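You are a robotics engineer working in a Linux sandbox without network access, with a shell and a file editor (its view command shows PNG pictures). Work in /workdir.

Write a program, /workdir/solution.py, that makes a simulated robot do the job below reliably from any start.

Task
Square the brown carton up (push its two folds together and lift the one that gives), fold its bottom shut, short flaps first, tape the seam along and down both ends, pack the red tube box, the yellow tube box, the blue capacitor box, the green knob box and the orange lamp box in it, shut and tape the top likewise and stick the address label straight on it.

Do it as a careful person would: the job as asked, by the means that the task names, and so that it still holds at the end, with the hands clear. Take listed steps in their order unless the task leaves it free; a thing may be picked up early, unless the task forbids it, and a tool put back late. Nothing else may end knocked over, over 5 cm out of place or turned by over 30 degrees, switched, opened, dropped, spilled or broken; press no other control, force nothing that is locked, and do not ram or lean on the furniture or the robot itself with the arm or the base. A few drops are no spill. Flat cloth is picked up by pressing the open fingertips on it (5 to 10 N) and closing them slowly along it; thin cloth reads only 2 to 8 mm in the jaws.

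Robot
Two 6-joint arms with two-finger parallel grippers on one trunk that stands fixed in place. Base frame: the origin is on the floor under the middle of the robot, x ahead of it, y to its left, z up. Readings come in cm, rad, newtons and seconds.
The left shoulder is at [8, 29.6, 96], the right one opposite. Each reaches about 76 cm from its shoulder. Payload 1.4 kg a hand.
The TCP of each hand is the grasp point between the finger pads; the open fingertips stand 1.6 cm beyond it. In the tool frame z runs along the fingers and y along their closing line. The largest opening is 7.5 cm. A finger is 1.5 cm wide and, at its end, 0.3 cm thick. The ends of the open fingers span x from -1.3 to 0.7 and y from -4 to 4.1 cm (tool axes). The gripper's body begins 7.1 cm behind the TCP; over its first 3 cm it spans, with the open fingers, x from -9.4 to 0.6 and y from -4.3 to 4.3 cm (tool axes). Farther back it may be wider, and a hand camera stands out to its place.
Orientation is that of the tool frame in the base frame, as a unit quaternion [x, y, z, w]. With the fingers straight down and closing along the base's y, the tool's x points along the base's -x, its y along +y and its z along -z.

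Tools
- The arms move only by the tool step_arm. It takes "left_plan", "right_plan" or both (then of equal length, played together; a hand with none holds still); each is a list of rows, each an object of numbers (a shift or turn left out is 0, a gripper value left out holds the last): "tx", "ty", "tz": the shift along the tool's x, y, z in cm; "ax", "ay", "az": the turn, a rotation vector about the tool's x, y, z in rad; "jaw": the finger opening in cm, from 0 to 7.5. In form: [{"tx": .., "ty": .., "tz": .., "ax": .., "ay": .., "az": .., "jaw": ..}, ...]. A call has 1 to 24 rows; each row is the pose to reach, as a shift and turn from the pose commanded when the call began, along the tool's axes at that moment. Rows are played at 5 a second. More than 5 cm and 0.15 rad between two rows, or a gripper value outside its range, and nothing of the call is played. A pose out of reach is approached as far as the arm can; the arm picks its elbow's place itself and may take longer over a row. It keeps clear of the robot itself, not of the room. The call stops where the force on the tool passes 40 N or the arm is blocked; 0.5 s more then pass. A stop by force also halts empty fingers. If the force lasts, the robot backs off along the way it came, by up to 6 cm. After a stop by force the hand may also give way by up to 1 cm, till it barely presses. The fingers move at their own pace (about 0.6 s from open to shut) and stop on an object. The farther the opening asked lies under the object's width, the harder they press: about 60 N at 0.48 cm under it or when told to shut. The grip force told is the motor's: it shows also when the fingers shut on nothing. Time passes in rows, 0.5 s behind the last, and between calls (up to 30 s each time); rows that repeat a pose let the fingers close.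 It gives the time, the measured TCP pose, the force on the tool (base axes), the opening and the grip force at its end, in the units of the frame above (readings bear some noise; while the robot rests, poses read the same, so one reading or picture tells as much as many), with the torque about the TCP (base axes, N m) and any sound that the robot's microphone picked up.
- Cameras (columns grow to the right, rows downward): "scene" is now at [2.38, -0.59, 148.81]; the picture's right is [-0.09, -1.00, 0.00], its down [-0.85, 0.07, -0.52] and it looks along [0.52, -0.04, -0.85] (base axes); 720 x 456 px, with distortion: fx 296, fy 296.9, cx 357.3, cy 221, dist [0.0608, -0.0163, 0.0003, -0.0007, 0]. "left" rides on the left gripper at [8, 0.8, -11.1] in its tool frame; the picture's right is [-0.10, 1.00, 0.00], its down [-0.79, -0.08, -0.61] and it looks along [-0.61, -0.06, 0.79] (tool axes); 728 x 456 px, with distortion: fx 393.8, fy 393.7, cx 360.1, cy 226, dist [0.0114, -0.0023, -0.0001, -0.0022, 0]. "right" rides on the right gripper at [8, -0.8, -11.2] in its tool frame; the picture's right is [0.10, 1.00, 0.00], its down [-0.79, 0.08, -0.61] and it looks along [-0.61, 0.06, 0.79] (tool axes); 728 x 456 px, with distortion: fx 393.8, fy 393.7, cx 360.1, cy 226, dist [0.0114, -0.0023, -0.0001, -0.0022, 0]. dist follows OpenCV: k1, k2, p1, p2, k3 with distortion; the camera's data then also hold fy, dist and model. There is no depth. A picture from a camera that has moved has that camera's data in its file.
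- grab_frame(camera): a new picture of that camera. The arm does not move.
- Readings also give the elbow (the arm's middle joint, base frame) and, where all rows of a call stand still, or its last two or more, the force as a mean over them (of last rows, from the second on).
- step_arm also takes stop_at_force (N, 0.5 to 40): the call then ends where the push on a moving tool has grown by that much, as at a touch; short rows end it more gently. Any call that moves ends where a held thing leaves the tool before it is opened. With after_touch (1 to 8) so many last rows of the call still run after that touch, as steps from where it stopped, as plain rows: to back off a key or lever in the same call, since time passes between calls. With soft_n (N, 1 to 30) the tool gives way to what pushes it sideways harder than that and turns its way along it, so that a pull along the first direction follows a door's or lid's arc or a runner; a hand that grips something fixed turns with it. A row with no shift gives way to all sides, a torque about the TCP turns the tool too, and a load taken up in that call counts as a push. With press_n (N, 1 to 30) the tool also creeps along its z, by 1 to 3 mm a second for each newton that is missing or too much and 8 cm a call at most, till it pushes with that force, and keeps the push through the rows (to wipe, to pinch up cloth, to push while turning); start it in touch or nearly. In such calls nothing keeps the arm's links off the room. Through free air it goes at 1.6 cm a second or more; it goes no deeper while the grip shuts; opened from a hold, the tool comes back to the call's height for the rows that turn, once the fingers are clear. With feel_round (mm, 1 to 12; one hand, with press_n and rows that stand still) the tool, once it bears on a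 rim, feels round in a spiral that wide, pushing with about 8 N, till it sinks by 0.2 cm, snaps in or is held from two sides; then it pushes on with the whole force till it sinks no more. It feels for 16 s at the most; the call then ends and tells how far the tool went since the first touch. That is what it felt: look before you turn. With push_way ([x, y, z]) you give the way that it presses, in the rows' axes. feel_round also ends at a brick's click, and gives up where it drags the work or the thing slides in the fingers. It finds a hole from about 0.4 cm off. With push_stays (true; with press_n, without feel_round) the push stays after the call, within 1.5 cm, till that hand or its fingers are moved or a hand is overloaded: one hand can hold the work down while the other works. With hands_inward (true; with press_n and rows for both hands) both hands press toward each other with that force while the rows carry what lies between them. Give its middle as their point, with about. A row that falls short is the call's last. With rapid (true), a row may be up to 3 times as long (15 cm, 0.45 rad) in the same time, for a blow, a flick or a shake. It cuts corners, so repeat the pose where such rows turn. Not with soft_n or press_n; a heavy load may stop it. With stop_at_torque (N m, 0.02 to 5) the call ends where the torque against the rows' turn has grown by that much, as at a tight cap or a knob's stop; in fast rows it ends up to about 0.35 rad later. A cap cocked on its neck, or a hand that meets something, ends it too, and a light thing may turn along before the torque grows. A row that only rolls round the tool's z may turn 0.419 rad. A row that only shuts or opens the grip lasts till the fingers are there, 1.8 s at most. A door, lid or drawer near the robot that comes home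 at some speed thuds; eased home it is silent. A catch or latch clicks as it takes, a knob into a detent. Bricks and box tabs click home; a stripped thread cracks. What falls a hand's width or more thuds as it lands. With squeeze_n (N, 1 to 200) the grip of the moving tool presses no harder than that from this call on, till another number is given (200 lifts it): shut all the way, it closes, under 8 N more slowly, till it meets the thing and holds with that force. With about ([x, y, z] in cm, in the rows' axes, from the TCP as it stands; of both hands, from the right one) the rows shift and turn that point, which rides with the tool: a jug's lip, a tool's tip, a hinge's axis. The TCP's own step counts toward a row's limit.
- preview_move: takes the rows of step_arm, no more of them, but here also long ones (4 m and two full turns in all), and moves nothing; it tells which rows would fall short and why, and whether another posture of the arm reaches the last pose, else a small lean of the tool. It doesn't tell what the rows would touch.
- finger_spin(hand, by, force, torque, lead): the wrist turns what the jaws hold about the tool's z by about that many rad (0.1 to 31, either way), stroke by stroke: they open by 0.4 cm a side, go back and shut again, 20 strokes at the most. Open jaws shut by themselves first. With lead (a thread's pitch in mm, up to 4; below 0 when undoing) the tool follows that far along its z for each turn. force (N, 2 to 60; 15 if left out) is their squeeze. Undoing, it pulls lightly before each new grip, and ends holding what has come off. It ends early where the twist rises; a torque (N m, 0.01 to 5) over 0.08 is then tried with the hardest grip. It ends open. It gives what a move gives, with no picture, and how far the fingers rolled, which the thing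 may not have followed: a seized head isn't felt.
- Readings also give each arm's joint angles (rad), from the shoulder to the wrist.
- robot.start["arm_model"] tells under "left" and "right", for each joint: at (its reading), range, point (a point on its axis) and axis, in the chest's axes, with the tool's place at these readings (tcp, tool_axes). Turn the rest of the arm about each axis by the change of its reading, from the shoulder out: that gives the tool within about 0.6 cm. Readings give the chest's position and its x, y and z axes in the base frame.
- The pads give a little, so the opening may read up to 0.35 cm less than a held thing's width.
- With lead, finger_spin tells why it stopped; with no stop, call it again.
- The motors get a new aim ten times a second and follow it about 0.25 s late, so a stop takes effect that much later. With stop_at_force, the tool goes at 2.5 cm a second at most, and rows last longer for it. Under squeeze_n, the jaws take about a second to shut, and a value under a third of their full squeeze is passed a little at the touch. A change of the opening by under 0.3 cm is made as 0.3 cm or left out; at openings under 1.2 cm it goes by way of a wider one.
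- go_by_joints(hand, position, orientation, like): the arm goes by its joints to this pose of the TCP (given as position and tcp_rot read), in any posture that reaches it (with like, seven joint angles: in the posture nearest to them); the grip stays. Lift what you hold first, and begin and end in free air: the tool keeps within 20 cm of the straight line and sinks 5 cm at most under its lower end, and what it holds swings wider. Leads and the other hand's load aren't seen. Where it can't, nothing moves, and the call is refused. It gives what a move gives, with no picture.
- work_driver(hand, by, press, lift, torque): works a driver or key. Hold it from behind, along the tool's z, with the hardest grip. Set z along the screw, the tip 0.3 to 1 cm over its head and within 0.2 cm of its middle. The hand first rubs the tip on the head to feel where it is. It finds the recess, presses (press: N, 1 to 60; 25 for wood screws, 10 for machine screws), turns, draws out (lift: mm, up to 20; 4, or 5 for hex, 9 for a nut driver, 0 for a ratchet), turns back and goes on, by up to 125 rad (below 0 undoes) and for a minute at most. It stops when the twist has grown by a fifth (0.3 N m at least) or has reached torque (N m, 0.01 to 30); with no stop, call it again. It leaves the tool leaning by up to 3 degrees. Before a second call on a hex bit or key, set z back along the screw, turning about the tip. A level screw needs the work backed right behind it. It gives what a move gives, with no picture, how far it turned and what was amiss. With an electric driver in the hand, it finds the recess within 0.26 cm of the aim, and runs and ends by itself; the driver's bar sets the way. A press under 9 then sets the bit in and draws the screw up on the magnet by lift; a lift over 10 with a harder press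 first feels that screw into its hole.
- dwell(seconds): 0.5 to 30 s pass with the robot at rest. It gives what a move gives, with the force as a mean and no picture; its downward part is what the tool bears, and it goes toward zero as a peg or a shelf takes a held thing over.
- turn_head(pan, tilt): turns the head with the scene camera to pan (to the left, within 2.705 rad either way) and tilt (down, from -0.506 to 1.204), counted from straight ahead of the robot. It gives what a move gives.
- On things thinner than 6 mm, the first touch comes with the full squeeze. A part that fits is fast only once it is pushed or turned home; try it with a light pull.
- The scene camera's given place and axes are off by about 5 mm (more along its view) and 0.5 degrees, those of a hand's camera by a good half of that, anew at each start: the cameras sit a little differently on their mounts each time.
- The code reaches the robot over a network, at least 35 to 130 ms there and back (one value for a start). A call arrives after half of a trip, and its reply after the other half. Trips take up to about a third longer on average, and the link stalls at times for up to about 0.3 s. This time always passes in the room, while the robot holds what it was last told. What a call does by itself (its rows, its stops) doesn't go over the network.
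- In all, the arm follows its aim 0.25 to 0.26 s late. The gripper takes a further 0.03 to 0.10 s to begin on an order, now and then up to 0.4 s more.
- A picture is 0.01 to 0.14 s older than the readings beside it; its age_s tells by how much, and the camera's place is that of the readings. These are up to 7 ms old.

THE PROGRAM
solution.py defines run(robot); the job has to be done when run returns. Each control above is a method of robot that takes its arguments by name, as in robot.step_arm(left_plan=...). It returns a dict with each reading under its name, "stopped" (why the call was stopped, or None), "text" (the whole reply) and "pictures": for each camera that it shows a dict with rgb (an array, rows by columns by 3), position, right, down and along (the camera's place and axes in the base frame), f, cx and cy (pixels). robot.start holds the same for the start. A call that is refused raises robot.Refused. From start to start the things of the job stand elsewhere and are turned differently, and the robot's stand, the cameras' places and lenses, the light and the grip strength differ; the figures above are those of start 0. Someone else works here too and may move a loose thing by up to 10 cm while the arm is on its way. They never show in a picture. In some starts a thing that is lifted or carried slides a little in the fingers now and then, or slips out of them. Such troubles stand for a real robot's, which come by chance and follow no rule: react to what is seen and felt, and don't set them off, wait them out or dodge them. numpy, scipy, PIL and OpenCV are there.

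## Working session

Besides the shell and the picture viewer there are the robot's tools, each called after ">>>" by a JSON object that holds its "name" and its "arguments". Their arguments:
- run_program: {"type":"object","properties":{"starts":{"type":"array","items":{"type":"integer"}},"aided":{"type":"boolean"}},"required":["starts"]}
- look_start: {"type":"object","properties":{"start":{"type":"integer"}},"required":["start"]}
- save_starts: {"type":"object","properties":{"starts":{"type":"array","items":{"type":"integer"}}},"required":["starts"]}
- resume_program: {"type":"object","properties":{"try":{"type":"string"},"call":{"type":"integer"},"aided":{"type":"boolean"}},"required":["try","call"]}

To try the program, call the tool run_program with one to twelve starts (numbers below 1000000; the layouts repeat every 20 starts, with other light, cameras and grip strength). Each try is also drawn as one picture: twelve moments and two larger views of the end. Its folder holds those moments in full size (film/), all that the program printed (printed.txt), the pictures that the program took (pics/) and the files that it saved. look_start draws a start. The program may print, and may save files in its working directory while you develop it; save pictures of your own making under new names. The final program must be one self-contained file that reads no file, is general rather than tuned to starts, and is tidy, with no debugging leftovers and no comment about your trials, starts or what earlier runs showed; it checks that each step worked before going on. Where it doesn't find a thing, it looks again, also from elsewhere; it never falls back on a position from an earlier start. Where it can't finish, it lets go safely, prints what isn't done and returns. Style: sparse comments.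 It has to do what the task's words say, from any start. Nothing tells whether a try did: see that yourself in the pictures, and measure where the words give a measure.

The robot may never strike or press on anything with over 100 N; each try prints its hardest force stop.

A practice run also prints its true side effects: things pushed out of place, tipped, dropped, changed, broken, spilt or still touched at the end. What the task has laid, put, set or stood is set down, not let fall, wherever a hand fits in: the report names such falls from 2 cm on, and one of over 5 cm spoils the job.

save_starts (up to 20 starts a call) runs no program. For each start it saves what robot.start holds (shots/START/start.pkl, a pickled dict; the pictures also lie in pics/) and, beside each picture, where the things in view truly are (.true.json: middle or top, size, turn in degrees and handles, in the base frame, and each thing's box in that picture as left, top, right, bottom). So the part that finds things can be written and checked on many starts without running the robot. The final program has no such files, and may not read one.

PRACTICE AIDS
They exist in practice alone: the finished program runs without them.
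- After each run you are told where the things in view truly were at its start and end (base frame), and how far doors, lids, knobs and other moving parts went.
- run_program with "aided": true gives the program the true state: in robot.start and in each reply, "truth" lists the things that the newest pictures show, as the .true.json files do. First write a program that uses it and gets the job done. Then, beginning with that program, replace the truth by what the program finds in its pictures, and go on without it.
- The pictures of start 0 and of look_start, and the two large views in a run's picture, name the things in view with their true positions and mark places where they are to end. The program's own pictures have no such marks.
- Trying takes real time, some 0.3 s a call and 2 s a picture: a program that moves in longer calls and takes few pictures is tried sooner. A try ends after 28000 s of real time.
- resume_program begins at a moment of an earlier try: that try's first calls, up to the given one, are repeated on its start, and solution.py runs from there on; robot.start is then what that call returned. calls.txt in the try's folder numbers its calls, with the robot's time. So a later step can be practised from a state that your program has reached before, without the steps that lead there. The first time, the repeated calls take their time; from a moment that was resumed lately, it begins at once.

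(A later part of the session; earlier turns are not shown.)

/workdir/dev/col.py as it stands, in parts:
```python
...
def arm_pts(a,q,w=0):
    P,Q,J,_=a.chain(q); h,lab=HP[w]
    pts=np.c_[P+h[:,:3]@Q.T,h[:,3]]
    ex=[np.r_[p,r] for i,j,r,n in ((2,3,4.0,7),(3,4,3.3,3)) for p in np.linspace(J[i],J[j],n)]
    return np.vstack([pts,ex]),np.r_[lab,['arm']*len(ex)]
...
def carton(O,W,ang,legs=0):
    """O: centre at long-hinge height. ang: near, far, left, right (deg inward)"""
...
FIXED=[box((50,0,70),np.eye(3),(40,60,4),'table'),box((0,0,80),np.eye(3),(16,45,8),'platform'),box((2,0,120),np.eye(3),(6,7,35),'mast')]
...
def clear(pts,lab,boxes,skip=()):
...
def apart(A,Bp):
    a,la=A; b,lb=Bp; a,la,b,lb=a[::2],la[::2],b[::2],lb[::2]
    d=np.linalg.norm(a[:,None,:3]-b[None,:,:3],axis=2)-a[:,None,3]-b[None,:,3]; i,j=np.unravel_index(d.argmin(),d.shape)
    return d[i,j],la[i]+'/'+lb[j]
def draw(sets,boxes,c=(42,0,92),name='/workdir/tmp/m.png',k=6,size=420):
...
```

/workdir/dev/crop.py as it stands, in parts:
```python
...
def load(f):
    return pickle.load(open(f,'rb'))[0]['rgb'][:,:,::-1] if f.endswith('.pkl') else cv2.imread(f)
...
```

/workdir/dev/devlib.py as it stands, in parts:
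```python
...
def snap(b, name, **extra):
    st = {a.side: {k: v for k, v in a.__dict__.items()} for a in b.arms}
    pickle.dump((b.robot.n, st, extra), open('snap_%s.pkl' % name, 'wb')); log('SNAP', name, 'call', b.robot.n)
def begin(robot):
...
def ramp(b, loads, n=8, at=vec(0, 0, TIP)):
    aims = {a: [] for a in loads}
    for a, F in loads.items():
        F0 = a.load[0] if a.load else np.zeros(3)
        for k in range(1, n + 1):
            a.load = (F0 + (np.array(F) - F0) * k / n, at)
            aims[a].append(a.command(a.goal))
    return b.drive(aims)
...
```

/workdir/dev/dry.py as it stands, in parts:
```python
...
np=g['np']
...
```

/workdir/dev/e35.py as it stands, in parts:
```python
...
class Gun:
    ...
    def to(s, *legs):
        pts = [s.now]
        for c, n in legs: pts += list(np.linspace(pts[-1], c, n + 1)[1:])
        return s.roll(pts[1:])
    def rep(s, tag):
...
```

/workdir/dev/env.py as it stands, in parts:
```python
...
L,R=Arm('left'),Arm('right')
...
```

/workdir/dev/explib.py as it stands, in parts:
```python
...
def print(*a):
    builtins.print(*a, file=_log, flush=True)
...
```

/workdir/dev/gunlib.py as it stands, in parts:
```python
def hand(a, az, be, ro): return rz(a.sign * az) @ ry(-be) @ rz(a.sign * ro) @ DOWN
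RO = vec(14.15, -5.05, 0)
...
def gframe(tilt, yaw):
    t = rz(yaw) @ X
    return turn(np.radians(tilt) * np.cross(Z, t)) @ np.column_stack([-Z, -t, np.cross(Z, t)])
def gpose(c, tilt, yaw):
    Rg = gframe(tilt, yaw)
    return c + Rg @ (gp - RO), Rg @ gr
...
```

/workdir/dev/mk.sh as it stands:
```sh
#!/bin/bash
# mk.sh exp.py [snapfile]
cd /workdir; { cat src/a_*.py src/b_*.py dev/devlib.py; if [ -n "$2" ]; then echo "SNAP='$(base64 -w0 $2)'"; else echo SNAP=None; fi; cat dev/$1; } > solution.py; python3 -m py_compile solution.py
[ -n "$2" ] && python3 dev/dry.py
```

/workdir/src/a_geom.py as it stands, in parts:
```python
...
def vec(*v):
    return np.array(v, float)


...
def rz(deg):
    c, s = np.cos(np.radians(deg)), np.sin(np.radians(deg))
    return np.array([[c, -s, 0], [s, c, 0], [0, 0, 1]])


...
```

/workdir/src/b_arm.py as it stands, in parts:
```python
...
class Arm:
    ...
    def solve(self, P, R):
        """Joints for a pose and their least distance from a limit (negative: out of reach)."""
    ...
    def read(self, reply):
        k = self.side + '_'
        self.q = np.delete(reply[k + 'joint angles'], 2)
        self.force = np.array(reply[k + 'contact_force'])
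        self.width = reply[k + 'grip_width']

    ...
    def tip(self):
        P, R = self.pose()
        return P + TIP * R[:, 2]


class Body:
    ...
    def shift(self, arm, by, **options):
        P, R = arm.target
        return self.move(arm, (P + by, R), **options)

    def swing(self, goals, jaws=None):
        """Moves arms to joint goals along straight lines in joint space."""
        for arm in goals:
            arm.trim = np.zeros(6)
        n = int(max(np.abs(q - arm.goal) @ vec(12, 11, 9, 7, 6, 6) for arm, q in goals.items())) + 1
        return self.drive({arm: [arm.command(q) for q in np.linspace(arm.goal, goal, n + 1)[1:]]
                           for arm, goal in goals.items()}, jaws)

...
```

```bash
cd /workdir && for f in e12 e21 e22 e29 e32 e33 e34 e35; do echo "## $f"; cat dev/$f.py; done
```

```text
## e12
def run(robot):
    b = begin(robot); L, R = b.arms
    b.robot.truth = b.extra['truth']
    O, W = cframe(b)
    A, C = O + W @ [0, 12, 0], O + W @ [0, -29, 0]
    RL, RR = rx(-35) @ ry(-10) @ DOWN, rx(38) @ ry(-10) @ DOWN
    b.swing({L: L.joints(*tip(A + [0, 1.5, 8], RL)), R: R.joints(*tip(C + [0, -1.5, 8], RR))})
    b.move(L, tip(A + [0, 1.5, 1.5], RL)); b.move(R, tip(C + [0, -1.5, 1.5], RR)); b.settle(L, R)
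    for a in (L, R):
        b.shift(a, vec(0, 0, -2), speed=0.4); show(b, a, tag='down')
    zl, zr = L.tip[2], R.tip[2]
    b.move(L, tip([A[0], A[1] + 0.2, zl - 0.3], RL), speed=0.4)
    b.move(R, tip([C[0], C[1] - 1.5, zr + 0.6], RR), speed=0.4); b.settle(R)
    b.move(R, tip([C[0], C[1] + 0.3, zr + 0.6], RR), speed=0.4); show(b, L, R)
    ramp(b, {L: [0, -6, -6], R: [0, 6, 0]}); show(b, L, R, tag='6N')
    c0 = R.tip
    b.shift(R, vec(0, 0, 2), speed=0.4)
    ramp(b, {L: [0, -14, -8], R: [0, 14, 0]}); show(b, L, R)
    def arc(t0, t1):
        aims = {L: [], R: []}
        for t in np.arange(t0 + 2.5, t1 + 0.1, 2.5):
            F = np.interp(t, [8, 30], [14, 6]); s, c = np.sin(np.radians(t)), np.cos(np.radians(t))
            P = c0 + [0, 17 * (1 - c), 17 * s - 0.6]
            u = unit(A - P) * [0, 1, 1]
            R.load = (u * F, vec(0, 0, TIP)); L.load = (vec(0, -u[1] * F, -4), vec(0, 0, TIP))
            aims[R].append(R.command(R.joints(*tip(P, RR))))
            aims[L].append(L.command(L.joints(*tip(A + [0, 0.2, zl - 74.3], RL))))
        b.drive(aims); show(b, L, R, tag='arc%d' % t1); pic(b, 'scene', 's%d' % t1); angles(b)
    arc(7.5, 85)
    def arc2(t0, t1, F=4):
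        aims = []
        for t in np.linspace(t0, t1, int(abs(t1 - t0) / 3) + 1)[1:]:
            s, c = np.sin(np.radians(t)), np.cos(np.radians(t))
            R.load = (vec(0, F * 0.25 * (t < 120), -F), vec(0, 0, TIP))
            aims.append(R.command(R.joints(*tip(c0 + [0, 17 * (1 - c), 17 * s - 0.6], RR))))
        b.drive({R: aims}); show(b, R, tag='arc%d' % t1); pic(b, 'scene', 's%d' % t1); angles(b)
    ramp(b, {L: [0, -2, -4], R: [0, 2.5, -8]}); show(b, L, R)
    ramp(b, {L: [0, 0, 0]}); L.load = None
    b.shift(L, vec(0, 3, 4), speed=0.7); pic(b, 'scene', 's85'); angles(b); b.shift(L, vec(-5, 15, 18))
    snap(b, 'sq90', truth=b.robot.truth, c0=c0)
    arc2(85, 110, 8); arc2(110, 130, 6); arc2(130, 150, 4)
    ramp(b, {R: [0, 0, 0]}); arc2(150, 130, 0); arc2(130, 110, 0); arc2(110, 90, 0); arc2(90, 70, 0); arc2(70, 50, 0)
    R.load = None
    b.shift(R, vec(0, -5, 3), speed=0.6); pic(b, 'scene', 'b0'); angles(b)
    snap(b, 'free', truth=b.robot.truth)
## e21
def tumble(b, C0, yaw0, C1, yaw1, high=91.5, FF=10, p0=-68):
    L, R = b.arms
    def hands(C, yaw, psi, gap, F, up=0):
        W = rz(yaw); u = W @ Y
        return {a: (tip(C - a.sign * u * (12.4 + gap), W @ ry(psi + p0) @ rx(a.sign * 78) @ rz(-a.sign * 90) @ DOWN), a.sign * u * F + up * Z) for a in b.arms}
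    pre = hands(C0 + 6 * Z, yaw0, 15, 5, 0)
    b.swing({a: a.joints(*p) for a, (p, F) in pre.items()}, {L: 7.5, R: 7.5})
    both(b, {a: p for a, (p, F) in hands(C0, yaw0, 0, 2, 0).items()}, 1.5)
    track(b, [hands(C0, yaw0, 0, g, 0) for g in np.linspace(2, 0, 6)] + [hands(C0, yaw0, 0, 0, F) for F in np.linspace(0, FF, 8)])
    show(b, L, R, tag='held'); cstate(b, 'held', 't1')
    fr = []
    for s in np.linspace(0, 1, 36)[1:]:
        r = np.clip((s - 0.1) / 0.8, 0, 1)
        C = C0 + (C1 - C0) * r; C[2] = np.interp(s, [0, 0.25, 0.75, 1], [C0[2], high, high, C1[2] + 1])
        fr.append(hands(C, yaw0 + (yaw1 - yaw0) * r, 90 * r, 0, FF, 1.3))
    track(b, fr[:17]); cstate(b, 'mid', 't2'); track(b, fr[17:]); show(b, L, R, tag='turned'); cstate(b, 'turned', 't3')
    track(b, [hands(C1 + z * Z, yaw1, 90, 0, FF, z * 1.3) for z in np.linspace(1, -0.3, 5)]); show(b, L, R, tag='down'); cstate(b, 'down')
    track(b, [hands(C1 - 0.3 * Z, yaw1, 90, 0, F) for F in np.linspace(FF, 0, 6)] + [hands(C1 + g * Z, yaw1, 90 - 3 * g, g, 0) for g in np.linspace(0, 5, 8)])
    cstate(b, 'free', 't4')
def run(robot):
    b = begin(robot); L, R = b.arms
    b.shift(R, vec(0, -8, 4))
    tumble(b, vec(47.8, 2.0, 82.7), -2, vec(43, 0, 87.6), 0)
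    snap(b, 'S', truth=b.robot.truth)
## e22
def run(robot):
    b = begin(robot); L, R = b.arms
    H = {L: vec(40.2, 12.0, 92.3), R: vec(42.8, -12.3, 92.3)}
    def hand(a, th, r=6.5, up=0):
        beta = np.interp(th, [0, 90], [60, 35]); s, c = np.sin(np.radians(th)), np.cos(np.radians(th))
        n = vec(0, -a.sign * c, s)
        return tip(H[a] + r * vec(0, a.sign * s, c) + (0.4 + up) * n, ry(-5) @ rx(a.sign * beta) @ rz(a.sign * 90) @ DOWN), None
    for a in b.arms: log(np.degrees([a.solve(*hand(a, t)[0])[1] for t in (-20, 0, 45, 90, 140)]))
    both(b, {a: tip(H[a] + [0, -9 * a.sign, 3], ry(-5) @ rx(a.sign * 60) @ rz(-a.sign * 90) @ DOWN) for a in b.arms})
    b.swing({a: a.joints(*hand(a, 0, 9, 6)[0]) for a in b.arms}, {L: 0, R: 0})
    both(b, {a: hand(a, 0, 6.5, 2)[0] for a in b.arms}, 1.5)
    def arc(t0, t1): track(b, [{a: hand(a, t) for a in b.arms} for t in np.linspace(t0, t1, int(abs(t1 - t0) / 7) + 1)])
    arc(-15, 90); show(b, L, R); cstate(b, '90')
    arc(90, 20); cstate(b, 'rel')
    arc(20, 120); show(b, L, R); cstate(b, '120')
    arc(120, 45); cstate(b, 'rel')
    arc(45, 150); show(b, L, R); cstate(b, '150')
    arc(150, 70); cstate(b, 'rel')
    both(b, {a: hand(a, 70, 6.5, 10)[0] for a in b.arms}, 1.5)
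    b.robot.dwell(seconds=15); cstate(b, '15 s')
    snap(b, 'short', truth=b.robot.truth)
## e29
def hand(a, az, be, ro): return rz(a.sign * az) @ ry(-be) @ rz(a.sign * ro) @ DOWN
def run(robot):
    b = begin(robot); L, R = b.arms
    S = {'O': vec(41.3, -0.1, 92.65), 'psi': 8}
    def at(p, Q, F=None):
        W = rz(S['psi']); return tip(S['O'] + W @ p, W @ Q), None if F is None else W @ F
    def relook(tag):
        cstate(b, tag); t = b.robot.seen.get('brown carton inside')
        if t: S['O'], S['psi'] = vec(*t['top'][:2], 92.65), t['yaw'] + 90; log('     ', S)
    def sq(gap, F, z=-4): return {a: at(vec(0, -a.sign * (12.4 + gap), z), ry(-8) @ rx(a.sign * 50) @ rz(-90) @ DOWN, a.sign * F * Y) for a in b.arms}
    b.shift(R, vec(0, -10, 0)); b.swing({a: a.joints(*p) for a, (p, F) in sq(9, 0, 3).items()}, {L: 7.5, R: 7.5})
    both(b, {a: p for a, (p, F) in sq(2, 0).items()})
    track(b, [sq(g, 0) for g in np.linspace(2, 0, 4)] + [sq(0, F) for F in np.linspace(0, 8, 5)])
    O0, fr = S['O'].copy(), []
    for s in np.linspace(0, 1, 12):
        S['O'], S['psi'] = O0 + (vec(42, -3, 92.65) - O0) * s, 8 + 8 * s; fr.append(sq(0, 8))
    track(b, fr); show(b, L, R)
    track(b, [sq(0, F) for F in np.linspace(8, 0, 4)] + [sq(g, 0, -4 + 0.6 * g) for g in np.linspace(0, 6, 8)]); relook('moved')
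    snap(b, 'work', truth=b.robot.truth)
    QH = ry(-5) @ rx(42) @ rz(-90) @ DOWN
    def long(a, th, r=6.5, up=0, F=0, y=6):
        k = a.sign; s, c = np.sin(np.radians(th)), np.cos(np.radians(th)); n = vec(-k * c, 0, s)
        return at(vec(-k * 8.6, -k * y, 0) + r * vec(k * s, 0, c) + (0.5 + up) * n, hand(a, 90, 50, -50) if a is L else hand(a, 30, 40, 40), -F * n)
    def arc(a, t0, t1, F=5.5): track(b, [{a: long(a, t, F=F * np.clip(t / 45, 0, 1))} for t in np.linspace(t0, t1, int(abs(t1 - t0) / 6) + 1)])
    b.swing({R: R.joints(*at(vec(-3, -2, 12), QH)[0]), L: L.joints(*long(L, 0, 9, 3, y=14)[0])}, {L: 0, R: 0})
    b.move(R, at(vec(-3, 6, 6), QH)[0], speed=2)
    track(b, [{R: at(vec(-3, 6, z), QH, vec(0, 0, -np.interp(z, [-1.5, 3], [7, 0])))} for z in np.linspace(6, -1.5, 10)]); show(b, R); cstate(b, 'held')
    b.move(L, long(L, 0, 6.5, 2.5)[0], speed=2)
    arc(L, -15, 55); show(b, L, R); cstate(b, 'far 55')
    track(b, [{R: at(vec(-3.5, 6 - 0.8 * max(z, 0), z), QH)} for z in np.linspace(-1.5, 11, 10)]); cstate(b, 'holder out')
    arc(L, 55, 90, 8); show(b, L); cstate(b, 'far 90')
    b.swing({R: R.joints(*long(R, 0, 12, 2, y=12)[0])}); b.move(R, long(R, 0, 6.5, 2.5)[0], speed=2)
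    arc(R, -15, 90); show(b, L, R); relook('near 90')
    snap(b, 'shut', truth=b.robot.truth)
    QL = rx(-35) @ rz(-90) @ DOWN
    L.load = (vec(0, 0, -4), vec(0, 0, TIP))
    b.move(L, at(vec(1, 5, 2.5), QL)[0], speed=1); b.jaw(L, 4.5)
    track(b, [{L: at(vec(0, 5, z), QL, vec(0, 0, -np.interp(z, [0.6, 2.5], [14, 4])))} for z in np.linspace(2.5, 0.6, 8)]); show(b, L); cstate(b, 'both')
    track(b, [{R: at(vec(-2.1, -6 - z, z), hand(R, 30, 40, 40))} for z in np.linspace(0.5, 10, 8)]); show(b, L); relook('right off')
    b.swing({R: HOME}); pic(b, 'left'); pic(b, 'scene')
    snap(b, 'held', truth=b.robot.truth)
## e32
def hand(a, az, be, ro): return rz(a.sign * az) @ ry(-be) @ rz(a.sign * ro) @ DOWN
def run(robot):
    b = begin(robot); L, R = b.arms
    S = {'O': vec(41.3, -2.9, 92.65), 'psi': 19}
    def at(p, Q, F=None):
        W = rz(S['psi']); return tip(S['O'] + W @ p, W @ Q), None if F is None else W @ F
    def relook(tag, move=False):
        cstate(b, tag); c = b.robot.seen.get('brown carton')
        if not c: return
        W = rz(c['yaw'] + 90); O = vec(*c['centre'][:2], 92.65) + W @ vec(8.5, 0, 0); log('      centre', O.round(1))
        if move: S['O'], S['psi'] = O, c['yaw'] + 90
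    QH = ry(-5) @ rx(42) @ rz(-90) @ DOWN
    def long(k, th, up=0, F=1, y=5.8, d=3.2):
        Q = hand(L, 85, np.interp(th, [10, 50, 90], [42, 58, 72]), -90) if k > 0 else hand(L, 90, 70, np.interp(th, [20, 60], [62, 72]))
        s, c = np.sin(np.radians(th)), np.cos(np.radians(th))
        e = Q @ vec(-7.8, -2.1 * np.sign(Q[2, 1]), -7.1); al = np.arctan2(e[2], k * e[0]); sl = min(al, np.radians(90 - th))
        p = vec(k * (8.5 * s - 8.6 - d * np.cos(sl)), y, 8.5 * c + 0.2 + up - d * np.sin(sl))
        return at(p, Q, F * 4.4 / np.sin(sl + np.radians(max(th, 10))) * vec(k * np.sin(sl) * np.interp(th, [20, 50], [1, 0.3]), 0, -np.cos(sl)))
    def arc(k, t0, t1): track(b, [{L: long(k, t, F=min(1, 0.3 + t / 14))} for t in np.linspace(t0, t1, int(abs(t1 - t0) / 4) + 1)])
    b.swing({R: R.joints(*at(vec(-2.5, -6, 7), QH)[0]), L: L.joints(*long(-1, 0, 4, y=16)[0])}, {L: 0, R: 0})
    b.move(R, at(vec(-3, 6.5, 5), QH)[0], speed=2)
    track(b, [{R: at(vec(-3, 6.5, z), QH, vec(0, 0, -np.interp(z, [-0.8, 3], [3.5, 0])))} for z in np.linspace(5, -0.8, 8)])
    b.move(L, long(-1, 0, 3)[0], long(-1, 0, 0.3)[0], speed=1.2)
    for t0, t1 in ((0, 24), (24, 52)): arc(-1, t0, t1); show(b, L); relook('far %d' % t1)
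    R.load = None; b.move(R, at(vec(-3.5, 6.5, 2.5), QH)[0], at(vec(-3.5, -15, 4), ry(-8) @ QH)[0], speed=2); relook('holder out')
    for t0, t1 in ((52, 72), (72, 90)): arc(-1, t0, t1); show(b, L); relook('far %d' % t1)
    QR = hand(R, 70, 50, 0)
    b.move(R, at(vec(3, -6, 4), QR)[0])
    track(b, [{R: at(vec(3, -6, z), QR, vec(0, 0, -np.interp(z, [0.4, 2], [10, 0])))} for z in np.linspace(4, 0.4, 8)]); show(b, R)
    L.load = None; b.move(L, long(-1, 90, 3)[0], long(-1, 90, 5, y=16)[0], speed=2); relook('left off', True)
    b.swing({L: L.joints(*long(1, 0, 3, y=16)[0])}); b.move(L, long(1, 0, 3)[0], long(1, 0, 0.3)[0], speed=1.2)
    for t0, t1 in ((0, 36), (36, 90)): arc(1, t0, t1); show(b, L); relook('near %d' % t1)
    ramp(b, {L: [0, 0, -13]}, 4, vec(-3.5, 0, -1.5)); show(b, L); relook('pressed')
    R.load = None; b.shift(R, vec(0, -5, 6), speed=1.2); show(b, L); relook('right off')
    b.swing({R: HOME}); pic(b, 'left'); pic(b, 'scene')
    snap(b, 'held', truth=b.robot.truth)
## e33
def hand(a, az, be, ro): return rz(a.sign * az) @ ry(-be) @ rz(a.sign * ro) @ DOWN
RO = vec(14.15, -5.05, 0)
gp, gr = vec(-4.2, -1.7, -0.5), ry(-20) @ rz(180) @ DOWN
def gframe(tilt, yaw):
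    t = rz(yaw) @ X
    return turn(np.radians(tilt) * np.cross(Z, t)) @ np.column_stack([-Z, -t, np.cross(Z, t)])
def gpose(c, tilt, yaw):
    Rg = gframe(tilt, yaw)
    return c + Rg @ (gp - RO), Rg @ gr
def run(robot):
    b = begin(robot); L, R = b.arms
    O, W = vec(41, -3.1, 92.65), rz(20)
    G0, GR = vec(53.4, -43.3, 76.9), rz(10)
    g1, r1 = vec(-6.3, -1.7, 0), ry(-20) @ DOWN
    P, Q = G0 + GR @ g1, GR @ r1
    b.swing({R: R.joints(P - 8 * Q[:, 2], Q)}, {R: 5.5}); pic(b, 'right', 'g0')
    b.move(R, (P, Q), speed=1); b.jaw(R, 0)
    R.weight = (vec(0, 0, 4), r1.T @ (vec(3, 0, 0) - g1)); R.load = None
    G1, GR1 = vec(50, -43, 76.9), rz(65)
    b.move(R, (P + 6 * Z, Q), (G1 + GR1 @ g1 + 6 * Z, GR1 @ r1), (G1 + GR1 @ g1, GR1 @ r1), speed=1.5); R.weight = None
    b.shift(R, vec(0, 0, -0.2)); b.jaw(R, 5.5); b.shift(R, vec(0, 0, 9))
    P, Q = G1 + GR1 @ gp, GR1 @ gr
    b.swing({R: R.joints(P + 8 * Z, Q)}); pic(b, 'right', 'g1'); g = b.robot.seen.get('red tape gun', dict(centre=G1, yaw=65)); log(g)
    P, Q = g['centre'] + rz(g['yaw']) @ gp, rz(g['yaw']) @ gr
    b.move(R, (P + 4 * Z, Q), speed=1); b.settle(R); b.move(R, (P, Q), speed=1); b.jaw(R, 0); show(b, R)
    R.weight = (vec(0, 0, 4), gr.T @ (vec(3, 0, 0) - gp))
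    b.shift(R, vec(0, 0, 7), speed=1.5); b.shift(R, vec(-8, 0, 16))
    b.swing({R: R.joints(*gpose(O + W @ vec(0, -19, -4), 0, 110))}); b.settle(R, rounds=3); show(b, R)
    pic(b, 'right', 'g3'); log(b.robot.seen.get('red tape gun')); cstate(b, 'ready', 's3'); pic(b, 'left')
    P, Q = R.pose(); log('expected centre', P + Q @ gr.T @ -gp)
    snap(b, 'gun', truth=b.robot.truth)
## e34
def hand(a, az, be, ro): return rz(a.sign * az) @ ry(-be) @ rz(a.sign * ro) @ DOWN
RO = vec(14.15, -5.05, 0)
gp, gr = vec(-4.2, -1.7, -0.5), ry(-20) @ rz(180) @ DOWN
def gframe(tilt, yaw):
    t = rz(yaw) @ X
    return turn(np.radians(tilt) * np.cross(Z, t)) @ np.column_stack([-Z, -t, np.cross(Z, t)])
def gpose(c, tilt, yaw):
    Rg = gframe(tilt, yaw)
    return c + Rg @ (gp - RO), Rg @ gr
class Gun:
    def __init__(s, b, O, psi, dx=0):
        s.b, s.R, s.O, s.W, s.yaw, s.PT = b, b.right, O, rz(psi), psi + 90, gr.T @ (RO - gp); s.now = None; s.dx = dx
    def roll(s, pts):
        aims = []; R = s.R
        for y, z, tilt, fy, fz in pts:
            R.load = (s.W @ vec(0, fy, fz), s.PT); aims.append(R.command(R.joints(*gpose(s.O + s.W @ vec(s.dx, y, z), tilt, s.yaw))))
        s.now = pts[-1]
        return s.b.drive({R: aims})
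    def to(s, *legs):
        pts = [s.now]
        for c, n in legs: pts += list(np.linspace(pts[-1], c, n + 1)[1:])
        return s.roll(pts[1:])
    def rep(s, tag):
        b = s.b
        if isinstance(b.robot.r, type(None)) or not b.robot.seen and not hasattr(b.robot.r, 'start') or not b.robot.r.start: return
        R = s.R; P, Q = R.pose(); c = s.W.T @ (P + Q @ s.PT - s.O); pic(b, 'scene', tag); g = b.robot.seen.get('red tape gun')
        J = np.array([R.yielding(R.q, s.W[:, i], s.PT) for i in range(3)]).T * STIFFNESS[:, None]
        tau = (R.aim - R.q - DROOP - FRICTION * R.way - R.yielding(R.q, *R.weight)) * STIFFNESS; wt = 1 / (FRICTION * STIFFNESS)
        F = np.linalg.lstsq(J * wt[:, None], tau * wt, rcond=None)[0]
        t = b.robot.seen; k = t.get('brown carton')
        log('#%d' % b.robot.n, tag, 'roller', c.round(1), 'F', F.round(1), 'f', (s.W.T @ R.force).round(0), 'slip', g and (s.W.T @ (g['centre'] - P + Q @ gr.T @ gp)).round(1), k and (k['centre'], k['yaw']),
            [t[n]['now'] for n in ('brown carton front bottom flap', 'brown carton back bottom flap') if n in t])
    def measure(s):
        global gp, gr
        b = s.b
        if not b.robot.r.start: return
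        pic(b, 'right'); g = b.robot.seen['red tape gun']; P, Q = s.R.pose()
        c, h = Q.T @ (g['centre'] - P), Q.T @ (np.array(g['handles'][0]) - P)
        x = unit((c - h) * [1, 0, 1]); Rg = np.column_stack([x, -Y, np.cross(x, -Y)])
        gr = Rg.T; gp = -gr @ c; s.PT = gr.T @ (RO - gp); log('grasp', gp, np.degrees(np.arctan2(x[2], x[0])).round(1))
def run(robot):
    b = begin(robot); L, R = b.arms
    G = Gun(b, vec(41, -3.1, 92.85), 20); G.now = (-19, -4, 0, 0, 0); G.measure()
    G.to(((-15, -5.5, 5, 0, 0), 5)); b.settle(R); G.rep('a1')
    G.to(((-13.4, -5.5, 5, 0, 0), 4), ((-13.4, -5.5, 5, 8, 0), 6)); G.rep('t0')
    G.to(((-13.4, -5, 5, 6, 2), 3), ((-13.4, -1.5, 5, 6, 2), 6)); G.rep('t1')
    G.to(((-13.4, -0.5, 5, 2, 2), 3), ((-13.2, 1.6, 5, 0, 2), 5)); G.rep('t2')
    G.to(((-11, 1.8, 10, 2, 0), 5)); G.rep('t3')
    G.to(((-10, 1.2, 12, 2, -8), 5)); G.rep('t4')
    G.to(((-5, 1.2, 15, 2, -9), 8)); G.rep('t5')
    G.to(((0, 1.2, 15, 2, -9), 8)); G.rep('t6')
    snap(b, 'mid', truth=b.robot.truth, g=(gp, gr))
## e35
def hand(a, az, be, ro): return rz(a.sign * az) @ ry(-be) @ rz(a.sign * ro) @ DOWN
RO = vec(14.15, -5.05, 0)
gp, gr = vec(-4.2, -1.7, -0.5), ry(-20) @ rz(180) @ DOWN
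def gframe(tilt, yaw):
    t = rz(yaw) @ X
    return turn(np.radians(tilt) * np.cross(Z, t)) @ np.column_stack([-Z, -t, np.cross(Z, t)])
def gpose(c, tilt, yaw):
    Rg = gframe(tilt, yaw)
    return c + Rg @ (gp - RO), Rg @ gr
class Gun:
    def __init__(s, b, O, psi, dx=0):
        s.b, s.R, s.O, s.W, s.yaw, s.PT = b, b.right, O, rz(psi), psi + 90, gr.T @ (RO - gp); s.now = None; s.dx = dx
    def roll(s, pts):
        aims = []; R = s.R
        for y, z, tilt, fy, fz in pts:
            R.load = (s.W @ vec(0, fy, fz), s.PT); aims.append(R.command(R.joints(*gpose(s.O + s.W @ vec(s.dx, y, z), tilt, s.yaw))))
        s.now = pts[-1]
        return s.b.drive({R: aims})
    def to(s, *legs):
        pts = [s.now]
        for c, n in legs: pts += list(np.linspace(pts[-1], c, n + 1)[1:])
        return s.roll(pts[1:])
    def rep(s, tag):
        b = s.b
        if isinstance(b.robot.r, type(None)) or not b.robot.seen and not hasattr(b.robot.r, 'start') or not b.robot.r.start: return
        R = s.R; P, Q = R.pose(); c = s.W.T @ (P + Q @ s.PT - s.O); pic(b, 'scene', tag); g = b.robot.seen.get('red tape gun')
        J = np.array([R.yielding(R.q, s.W[:, i], s.PT) for i in range(3)]).T * STIFFNESS[:, None]
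        tau = (R.aim - R.q - DROOP - FRICTION * R.way - R.yielding(R.q, *R.weight)) * STIFFNESS; wt = 1 / (FRICTION * STIFFNESS)
        F = np.linalg.lstsq(J * wt[:, None], tau * wt, rcond=None)[0]
        t = b.robot.seen; k = t.get('brown carton')
        log('#%d' % b.robot.n, tag, 'roller', c.round(1), 'F', F.round(1), 'f', (s.W.T @ R.force).round(0), 'slip', g and (s.W.T @ (g['centre'] - P + Q @ gr.T @ gp)).round(1), k and (k['centre'], k['yaw']),
            [t[n]['now'] for n in ('brown carton front bottom flap', 'brown carton back bottom flap') if n in t])
    def measure(s):
        global gp, gr
        b = s.b
        if not b.robot.r.start: return
        pic(b, 'right'); g = b.robot.seen['red tape gun']; P, Q = s.R.pose()
        c, h = Q.T @ (g['centre'] - P), Q.T @ (np.array(g['handles'][0]) - P)
        x = unit((c - h) * [1, 0, 1]); Rg = np.column_stack([x, -Y, np.cross(x, -Y)])
        gr = Rg.T; gp = -gr @ c; s.PT = gr.T @ (RO - gp); log('grasp', gp, np.degrees(np.arctan2(x[2], x[0])).round(1))
def run(robot):
    global gp, gr
    b = begin(robot); L, R = b.arms; gp, gr = b.extra['g']
    G = Gun(b, vec(41, -3.1, 92.85), 20); G.now = (0, 1.2, 15, 2, -9)
    ramp(b, {L: [0, 0, 0]}, 3); L.load = None; b.shift(L, G.W @ vec(0, 3, 3)); b.shift(L, G.W @ vec(6, 16, 0)); G.rep('t0')
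    b.swing({L: vec(-0.6, 0.2, 1.5, 1.0, 1.57, -0.35)})
    for i, y in enumerate((3, 6, 8.5, 10.5)): G.to(((y, 1.2, 15, 1.3, -8), 4)); G.rep('u%d' % i)
    snap(b, 'end', truth=b.robot.truth, g=(gp, gr))
    G.to(((11.2, 1.2, 45, 1, -8), 8)); G.rep('u4')
    for i, a in enumerate(np.radians([10, 25, 40, 55])):
        G.to(((12.2 + 1.2 * np.sin(a), 1.2 * np.cos(a), 45, -7 * np.sin(a), -7 * np.cos(a)), 3)); G.rep('v%d' % i)
    G.to(((13.2, 0.7, 45, 0, 0), 3), ((14, 4, 30, 0, 0), 4)); G.rep('w0')
    G.to(((0, 10, 0, 0, 0), 8), ((-22, 10, 0, 0, 0), 8)); G.rep('w1'); b.robot.dwell(seconds=10); G.rep('w2')
```

```bash
cd /workdir && cat dev/col.py; cat tmp/s4.py; cat runs/046_start10/log.txt | cut -c1-220
```

```text
exec(open('/workdir/dev/env.py').read())
def hand_pts(w=0.0):
    """points (tool frame), radius, label"""
    pts=[];lab=[]
    for s in (-1,1):
        for z in np.linspace(1.6,-5.5,11):
            k=(1.6-z)/7.1
            for x in np.linspace(-0.7-7.8*k,0.3+0.2*k,2+int(8*k)):
                for y in (0,0.3+2.1*k):
                    pts.append((x,s*(w/2+y),z,0)); lab.append('tip' if z>0 else 'finger')
    for x in np.linspace(-9.4,0.6,9):
        for y in np.linspace(-4.3,4.3,8):
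            for z in (-7.1,-9.5): pts.append((x,y,z,0)); lab.append('rail')
    for z in np.linspace(-11,-17,4): pts.append((-4.4,0,z,3.2)); lab.append('body')
    for x,z in ((9,-12.3),(5,-13.5),(1.5,-13.5)): pts.append((x,0,z,2.8 if x>8 else 1.5)); lab.append('cam')
    return np.array(pts,float),np.array(lab)
HP={w:hand_pts(w) for w in (0,2.2,4,5.5,7.5)}
def arm_pts(a,q,w=0):
    P,Q,J,_=a.chain(q); h,lab=HP[w]
    pts=np.c_[P+h[:,:3]@Q.T,h[:,3]]
    ex=[np.r_[p,r] for i,j,r,n in ((2,3,4.0,7),(3,4,3.3,3)) for p in np.linspace(J[i],J[j],n)]
    return np.vstack([pts,ex]),np.r_[lab,['arm']*len(ex)]
def box(c,Rm,half,name): return (np.asarray(c,float),Rm,np.asarray(half,float),name)
def carton(O,W,ang,legs=0):
    """O: centre at long-hinge height. ang: near, far, left, right (deg inward)"""
    B=[]; H=10.1+legs
    for s in (-1,1):
        B.append(box(O+W@[s*8.5,0,-H/2],W,[.18,12.2,H/2],'wall')); B.append(box(O+W@[0,s*12,-H/2-.2],W,[8.6,.18,H/2-.2],'wall'))
    for (d,h,dz,n),t in zip((((-1,0),8.6,0,'near'),((1,0),8.6,0,'far'),((0,1),12,-.35,'left'),((0,-1),12,-.35,'right')),ang):
        o=vec(*d,0); e=np.cross(Z,o); u=np.cos(np.radians(t))*Z-np.sin(np.radians(t))*o
        B.append(box(O+W@(o*h+dz*Z+u*4.25),W@np.column_stack([u,e,np.cross(u,e)]),[4.25,12 if d[0] else 8.1,.18],n))
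    return B
FIXED=[box((50,0,70),np.eye(3),(40,60,4),'table'),box((0,0,80),np.eye(3),(16,45,8),'platform'),box((2,0,120),np.eye(3),(6,7,35),'mast')]
def dist(pts,B):
    c,Rm,h,_=B; d=np.abs((pts[:,:3]-c)@Rm)-h
    return np.linalg.norm(np.maximum(d,0),axis=1)+np.minimum(d.max(1),0)-pts[:,3]
def clear(pts,lab,boxes,skip=()):
    best=(99,'')
    for B in boxes:
        d=dist(pts,B)
        for l,n in skip:
            if n==B[3] or n=='*': d=np.where(lab==l,99,d)
        i=d.argmin()
        if d[i]<best[0]: best=(d[i],lab[i]+'/'+B[3])
    return best
def apart(A,Bp):
    a,la=A; b,lb=Bp; a,la,b,lb=a[::2],la[::2],b[::2],lb[::2]
    d=np.linalg.norm(a[:,None,:3]-b[None,:,:3],axis=2)-a[:,None,3]-b[None,:,3]; i,j=np.unravel_index(d.argmin(),d.shape)
    return d[i,j],la[i]+'/'+lb[j]
def draw(sets,boxes,c=(42,0,92),name='/workdir/tmp/m.png',k=6,size=420):
    ims=[]
    for u,v in ((-Y,-X),(-Y,-Z),(X,-Z)):
        im=np.full((size,size,3),255,np.uint8); f=lambda p:tuple(np.int32(np.round([(p-c)@u*k+size/2,(p-c)@v*k+size/2])))
        for cc,Rm,h,n in boxes:
            C=[cc+Rm@(h*[i,j,l]) for i in(-1,1) for j in(-1,1) for l in(-1,1)]
            for i in range(8):
                for m in (1,2,4):
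                    if not i&m: cv2.line(im,f(C[i]),f(C[i|m]),(30,90,150),1,cv2.LINE_AA)
        for (pts,lab),col in zip(sets,[(200,0,0),(0,0,200),(0,140,0),(150,0,150)]*3):
            for p in pts: cv2.circle(im,f(p[:3]),max(1,int(p[3]*k)),col,1,cv2.LINE_AA)
        ims.append(im)
    im=np.hstack(ims)
    if name: cv2.imwrite(name,im)
    return im
exec(open('/workdir/dev/col.py').read()); exec(open('/workdir/dev/gunlib.py').read())
O=vec(41,-3.1,92.65);W=rz(20)
for name,p in (('start low',(0,-13.6,-5)),('corner',(0,-13.6,1)),('mid',(0,0,1.4)),('end',(0,12,1.4)),('beyond',(0,19,1.4)),('down',(0,13.6,-5))):
    print(name,[ (t,int(np.degrees(R.solve(*gpose(O+W@p,t,110))[1]))) for t in range(-40,91,10)])
def gun_pts(c,tilt,yaw):
    Rg=gframe(tilt,yaw); P=[(4,1,0,5.25),(14.15,-5.05,0,1.2),(13.15,-2.65,0,.3)]+[(x,-1.7,0,1.1) for x in np.linspace(-15,-1,8)]
    P=np.array(P); return np.c_[c+(P[:,:3]-RO)@Rg.T,P[:,3]],np.array(['gun']*len(P))
O=vec(0,0,92.65)+vec(41,-3.1,0)
sets=[]
for p,t in (((0,-13.6,-5),0),((0,0,1.4),30)):
    c=O+W@p; sets+=[arm_pts(R,R.solve(*gpose(c,t,110))[0],2.2),gun_pts(c,t,110)]
draw(sets,carton(O,W,(90,90,90,90),8.5),c=(42,-10,100))
grasp [-4.31 -1.74 -0.11] 24.4
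#160 a1 roller [  0.  -15.1  -5.5] F [ 0.8  0.1 -1. ] f [ 3. -2. -7.] slip [ 0.1 -0.  -0. ] ([32.8, -6.0, 87.6], -70.0) [90.3, 90.3]
#162 t0 roller [  0.1 -13.   -5.4] F [ 0.7  7.6 -0.9] f [ 6. -9. -2.] slip [ 0.1 -0.5  0.1] ([32.8, -6.0, 87.7], -70.0) [90.3, 90.3]
#163 ['heard: rip']
#164 t1 roller [  1.  -13.1  -1. ] F [-1.6  5.6  2.7] f [ -7.  -7. -10.] slip [ 0.1 -0.4  0.2] ([32.8, -5.9, 87.7], -70.0) [90.3, 90.3]
#166 t2 roller [  1.5 -12.5   2.7] F [-1.1 -0.6  1.6] f [ -6.  -0. -10.] slip [0.2 0.1 0.1] ([32.8, -5.9, 87.7], -70.0) [90.3, 90.3]
#168 t3 roller [ 0.1 -8.9  1.3] F [-0.9  0.2  1.3] f [ -6.  -3. -10.] slip [ 0.2 -0.   0.1] ([32.8, -5.9, 87.7], -70.0) [90.3, 90.3]
#169 ['heard: rip']
#170 t4 roller [-0.  -8.7  0.9] F [ 0.5  1.1 -8.1] f [-0. -2.  7.] slip [ 0.3 -0.1  0.4] ([32.9, -6.0, 87.6], -70.0) [90.3, 90.3]
#171 ['heard: rip']
#172 t5 roller [ 0.2 -3.7  0.9] F [-0.5  1.3 -7.6] f [-4. -5.  0.] slip [ 0.3 -0.1  0.3] ([32.9, -6.0, 87.6], -70.0) [90.3, 90.3]
#173 ['heard: rip, rip']
#174 t6 roller [0.1 1.3 0.8] F [-0.   1.3 -8.2] f [-4. -6.  0.] slip [ 0.4 -0.1  0.4] ([32.9, -6.0, 87.6], -70.0) [90.3, 90.3]
SNAP mid call 174
```

View /workdir/start0/pics/000_scene.png

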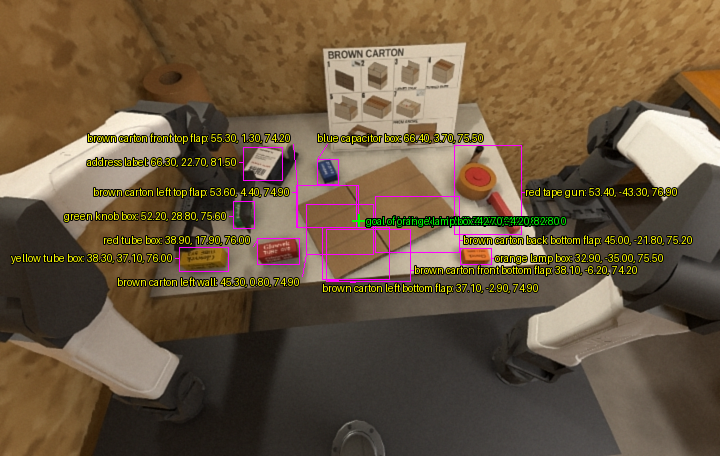

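```bash
cd /workdir && cat dev/env.py && cat > tmp/s5.py <<'E'
exec(open('/workdir/dev/col.py').read()); exec(open('/workdir/dev/gunlib.py').read())
import pickle
n,st,extra=pickle.load(open('/workdir/runs/046_start10/snap_mid.pkl','rb')); gp,gr=extra['g']
R.offset,R.bias=st['right']['offset'],st['right']['bias']
O=vec(41,-3.1,92.85);W=rz(20)
for name,p in (('mid',(0,0,1.2)),('end',(0,11,1.2)),('corner',(0,13,1)),('beyond',(0,16,1.4)),('down',(0,13.6,-3)),('down',(0,13.6,-5))):
    print(name,[ (t,int(np.degrees(R.solve(*gpose(O+W@p,t,110))[1]))) for t in range(-10,91,10)])
E
python3 tmp/s5.py; ls runs/046_start10 runs/046_start10/pics | head -50
```

```text
import glob,pickle,sys
for f in sorted(glob.glob('/workdir/src/[ab]_*.py')): exec(open(f).read())
np.set_printoptions(precision=2, suppress=True, linewidth=170)
L,R=Arm('left'),Arm('right')
def lastrun(): return sorted(glob.glob('/workdir/runs/*'))[-1]
def ld(n,d=None): return pickle.load(open(f'{d or lastrun()}/{n}.pkl','rb'))
def things(tr): return {t['name']:t for t in (tr['things'] if isinstance(tr,dict) else tr)}
def truecam(d,side):
    p,tr,arms=d
    if side=='scene': return np.array(p['position']),np.column_stack([p['right'],p['down'],p['along']])
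    A=L if side=='left' else R
    q,off,w=arms[side]; A.offset,A.bias=off if len(off)==2 else (OFF10[side],BIAS10[side])
    P,Q=A.pose(q); P0,Q0=A.chain(q)[:2]
    C=np.column_stack([p['right'],p['down'],p['along']]); c=np.array(p['position'])
    return P+Q@Q0.T@(c-P0), Q@Q0.T@C
def projd(d,side,pts):
    c,C=truecam(d,side); p=d[0]
    K=np.array([[p['f'],0,p['cx']],[0,p['fy'],p['cy']],[0,0,1]])
    return cv2.projectPoints((np.atleast_2d(pts)-c)@C,np.zeros(3),np.zeros(3),K,np.array(p['dist'],float))[0][:,0]
def poly(im,d,side,pts,col=(0,255,0),closed=True):
    pts=np.array(pts,float); 
    if closed: pts=np.vstack([pts,pts[:1]])
    pts=np.vstack([np.linspace(a,b,8) for a,b in zip(pts,pts[1:])])
    c,C=truecam(d,side); v=(pts-c)@C; ok=(v[:,2]>1)&(np.abs(v[:,0]/v[:,2])<1.6)&(np.abs(v[:,1]/v[:,2])<1.2)
    if ok.sum()>1: cv2.polylines(im,[np.int32(projd(d,side,pts[ok])*16)],False,col,1,cv2.LINE_AA,4)
def bgr(d): return np.ascontiguousarray(d[0]['rgb'][:,:,::-1])
OFF10 = {'left': np.radians([0.3, 0, -0.4, -2.4, 2.0, -0.7]), 'right': np.radians([0.25, 0, -0.2, 2.0, 0.7, 5.8])}
BIAS10 = {'left': vec(-1.3, -0.42, -0.1), 'right': vec(0.7, -0.32, -0.25)}
mid [(-10, 68), (0, 67), (10, 58), (20, 47), (30, 38), (40, 30), (50, 23), (60, 17), (70, 12), (80, 8), (90, 7)]
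end [(-10, 64), (0, 54), (10, 45), (20, 37), (30, 22), (40, -1), (50, -18), (60, -25), (70, -28), (80, -24), (90, -12)]
corner [(-10, 62), (0, 52), (10, 43), (20, 30), (30, 10), (40, -17), (50, -26), (60, -34), (70, -38), (80, -36), (90, -20)]
beyond [(-10, 58), (0, 49), (10, 35), (20, 13), (30, -18), (40, -30), (50, -41), (60, -50), (70, -56), (80, -58), (90, -33)]
down [(-10, 61), (0, 52), (10, 43), (20, 35), (30, 25), (40, -2), (50, -21), (60, -30), (70, -36), (80, -37), (90, -23)]
down [(-10, 61), (0, 52), (10, 43), (20, 35), (30, 29), (40, 11), (50, -17), (60, -27), (70, -34), (80, -35), (90, -23)]
runs/046_start10:
a1.pkl
calls.txt
film
film.png
log.txt
pics
printed.txt
snap_mid.pkl
solution.py
t0.pkl
t1.pkl
t2.pkl
t3.pkl
t4.pkl
t5.pkl
t6.pkl

runs/046_start10/pics:
201_left.json
201_left.png
202_right.json
202_right.png
206_scene.json
206_scene.png
208_scene.json
208_scene.png
210_scene.json
210_scene.png
212_scene.json
212_scene.png
214_scene.json
214_scene.png
216_scene.json
216_scene.png
218_scene.json
218_scene.png
220_scene.json
220_scene.png
```

```bash
cd /workdir && cat > tmp/s6.py <<'E'
exec(open('/workdir/dev/col.py').read()); exec(open('/workdir/dev/gunlib.py').read())
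import pickle,itertools
n,st,extra=pickle.load(open('/workdir/runs/046_start10/snap_mid.pkl','rb')); gp,gr=extra['g']
def gun_pts(c,tilt,yaw):
    Rg=gframe(tilt,yaw); P=[(4+3.5*np.cos(a),1+3.5*np.sin(a),z,1.8) for a in np.linspace(0,6.28,9)[:-1] for z in (-1.2,1.2)]+[(14.15,-5.05,z,1.2) for z in (-2,2)]+[(13.15,-2.65,z,.3) for z in (-2.5,2.5)]+[(x,-1.7,0,1.1) for x in np.linspace(-15,12,14)]
    P=np.array(P); return np.c_[c+(P[:,:3]-RO)@Rg.T,P[:,3]],np.array(['gun']*len(P))
def rset(O,psi,p,t):
    c=O+rz(psi)@p; q,room=R.solve(*gpose(c,t,psi+90)); a=arm_pts(R,q,2.2); g=gun_pts(c,t,psi+90)
    return (np.vstack([a[0],g[0],g[0]]),np.r_[a[1],g[1],g[1]]),np.degrees(room)
if __name__=='__main__':
  for O,psi in ((vec(41,-3.1,92.85),20),):
    W=rz(psi); RS=[rset(O,psi,p,t) for p,t in (((0,10,1.2),20),((0,13.4,0),28),((0,13.4,-2),28))]
    print([r[1] for r in RS]); B=carton(O,W,(90,90,90,90),8.5)+FIXED
    res=[]
    for az,be,ro in itertools.product(range(-20,121,20),range(20,81,15),range(-180,180,45)):
        Q=W@hand(L,az,be,ro)
        for x,y in itertools.product((-7,7),(-6,0,6,10)):
            q,room=L.solve(*tip(O+W@[x,y,0.3],Q))
            if room<0.12: continue
            A=arm_pts(L,q); c=clear(*A,B,[('tip','*')])
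            if c[0]<0.2: continue
            d=min(apart(A,r[0]) for r in RS)
            res.append((round(d[0],1),d[1],az,be,ro,x,y,int(np.degrees(room))))
    res.sort(reverse=True)
    for r in res[:15]: print(r)
    d,_,az,be,ro,x,y,_=res[0]
    draw([arm_pts(L,L.solve(*tip(O+W@[x,y,0.3],W@hand(L,az,be,ro)))[0]),RS[-1][0]],B[:-3],c=(32,5,102))
E
time python3 tmp/s6.py
```

```text
[np.float64(38.44983070865693), np.float64(20.929357038570913), np.float64(29.02995509244912)]
(np.float64(3.5), 'rail/gun', 80, 80, -45, 7, 10, 36)
(np.float64(3.1), 'arm/cam', 40, 80, 45, -7, 6, 26)
(np.float64(2.8), 'arm/cam', 0, 80, 90, -7, 6, 8)
(np.float64(2.7), 'arm/cam', 20, 80, 90, -7, -6, 15)
(np.float64(2.7), 'arm/cam', 0, 65, -180, -7, -6, 10)
(np.float64(2.6), 'body/cam', 40, 80, 45, -7, 10, 17)
(np.float64(2.5), 'arm/rail', 120, 65, -90, 7, 10, 17)
(np.float64(2.5), 'arm/cam', 20, 80, 45, -7, 0, 16)
(np.float64(2.2), 'cam/cam', 0, 65, 135, -7, 0, 18)
(np.float64(2.1), 'body/cam', 80, 65, 90, -7, 10, 10)
(np.float64(2.1), 'arm/rail', 100, 65, -90, 7, 10, 27)
(np.float64(2.1), 'arm/rail', 80, 65, -45, 7, 10, 44)
(np.float64(2.1), 'arm/cam', 20, 65, 90, -7, 10, 26)
(np.float64(2.0), 'arm/arm', 20, 65, 135, -7, -6, 26)
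(np.float64(1.9), 'rail/gun', 100, 80, 45, -7, 10, 10)
real	0m6.194s
user	0m5.124s
sys	0m1.199s
```

View /workdir/tmp/m.png

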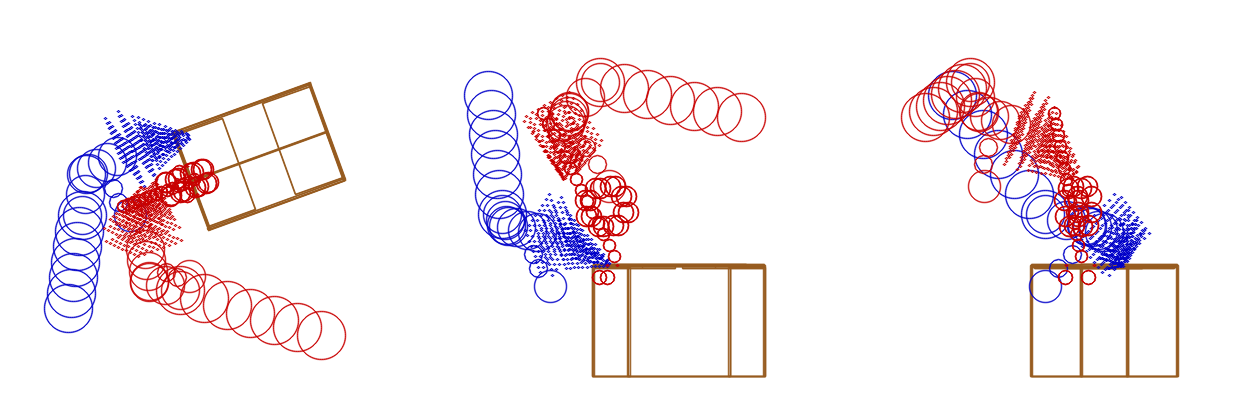

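```bash
cd /workdir && { cat dev/gunlib.py; cat <<'E'
def run(robot):
    global gp, gr
    b = begin(robot); L, R = b.arms; gp, gr = b.extra['g']
    G = Gun(b, vec(41, -3.1, 92.85), 20); G.now = (0, 1.2, 15, 2, -9)
    ramp(b, {L: [0, 0, 0]}, 3); L.load = None; b.shift(L, G.W @ vec(0, 3, 3)); b.shift(L, G.W @ vec(6, 16, 0)); G.rep('t0')
    b.swing({L: vec(-0.6, 0.2, 1.5, 1.0, 1.57, -0.35)})
    for i, y in enumerate((2, 4, 6, 8, 10)): G.to(((y, 1.2, 15, 1.3, -8), 3)); G.rep('u%d' % i)
    snap(b, 'end', truth=b.robot.truth, g=(gp, gr))
    G.to(((11.2, 1.2, 25, 1, -8), 4)); G.rep('u5')
    for i, a in enumerate(np.radians([10, 25, 40, 55])):
        G.to(((12.2 + 1.2 * np.sin(a), 1.2 * np.cos(a), 25, -7 * np.sin(a), -7 * np.cos(a)), 3)); G.rep('v%d' % i)
    G.to(((13.2, 0.7, 25, 0, 0), 3), ((14, 4, 20, 0, 0), 4)); G.rep('w0')
    G.to(((0, 10, 0, 0, 0), 8), ((-22, 10, 0, 0, 0), 8)); G.rep('w1'); b.robot.dwell(seconds=10); G.rep('w2')
E
} > dev/e35.py; dev/mk.sh e35.py runs/046_start10/snap_mid.pkl
```

```text
(no output)
```

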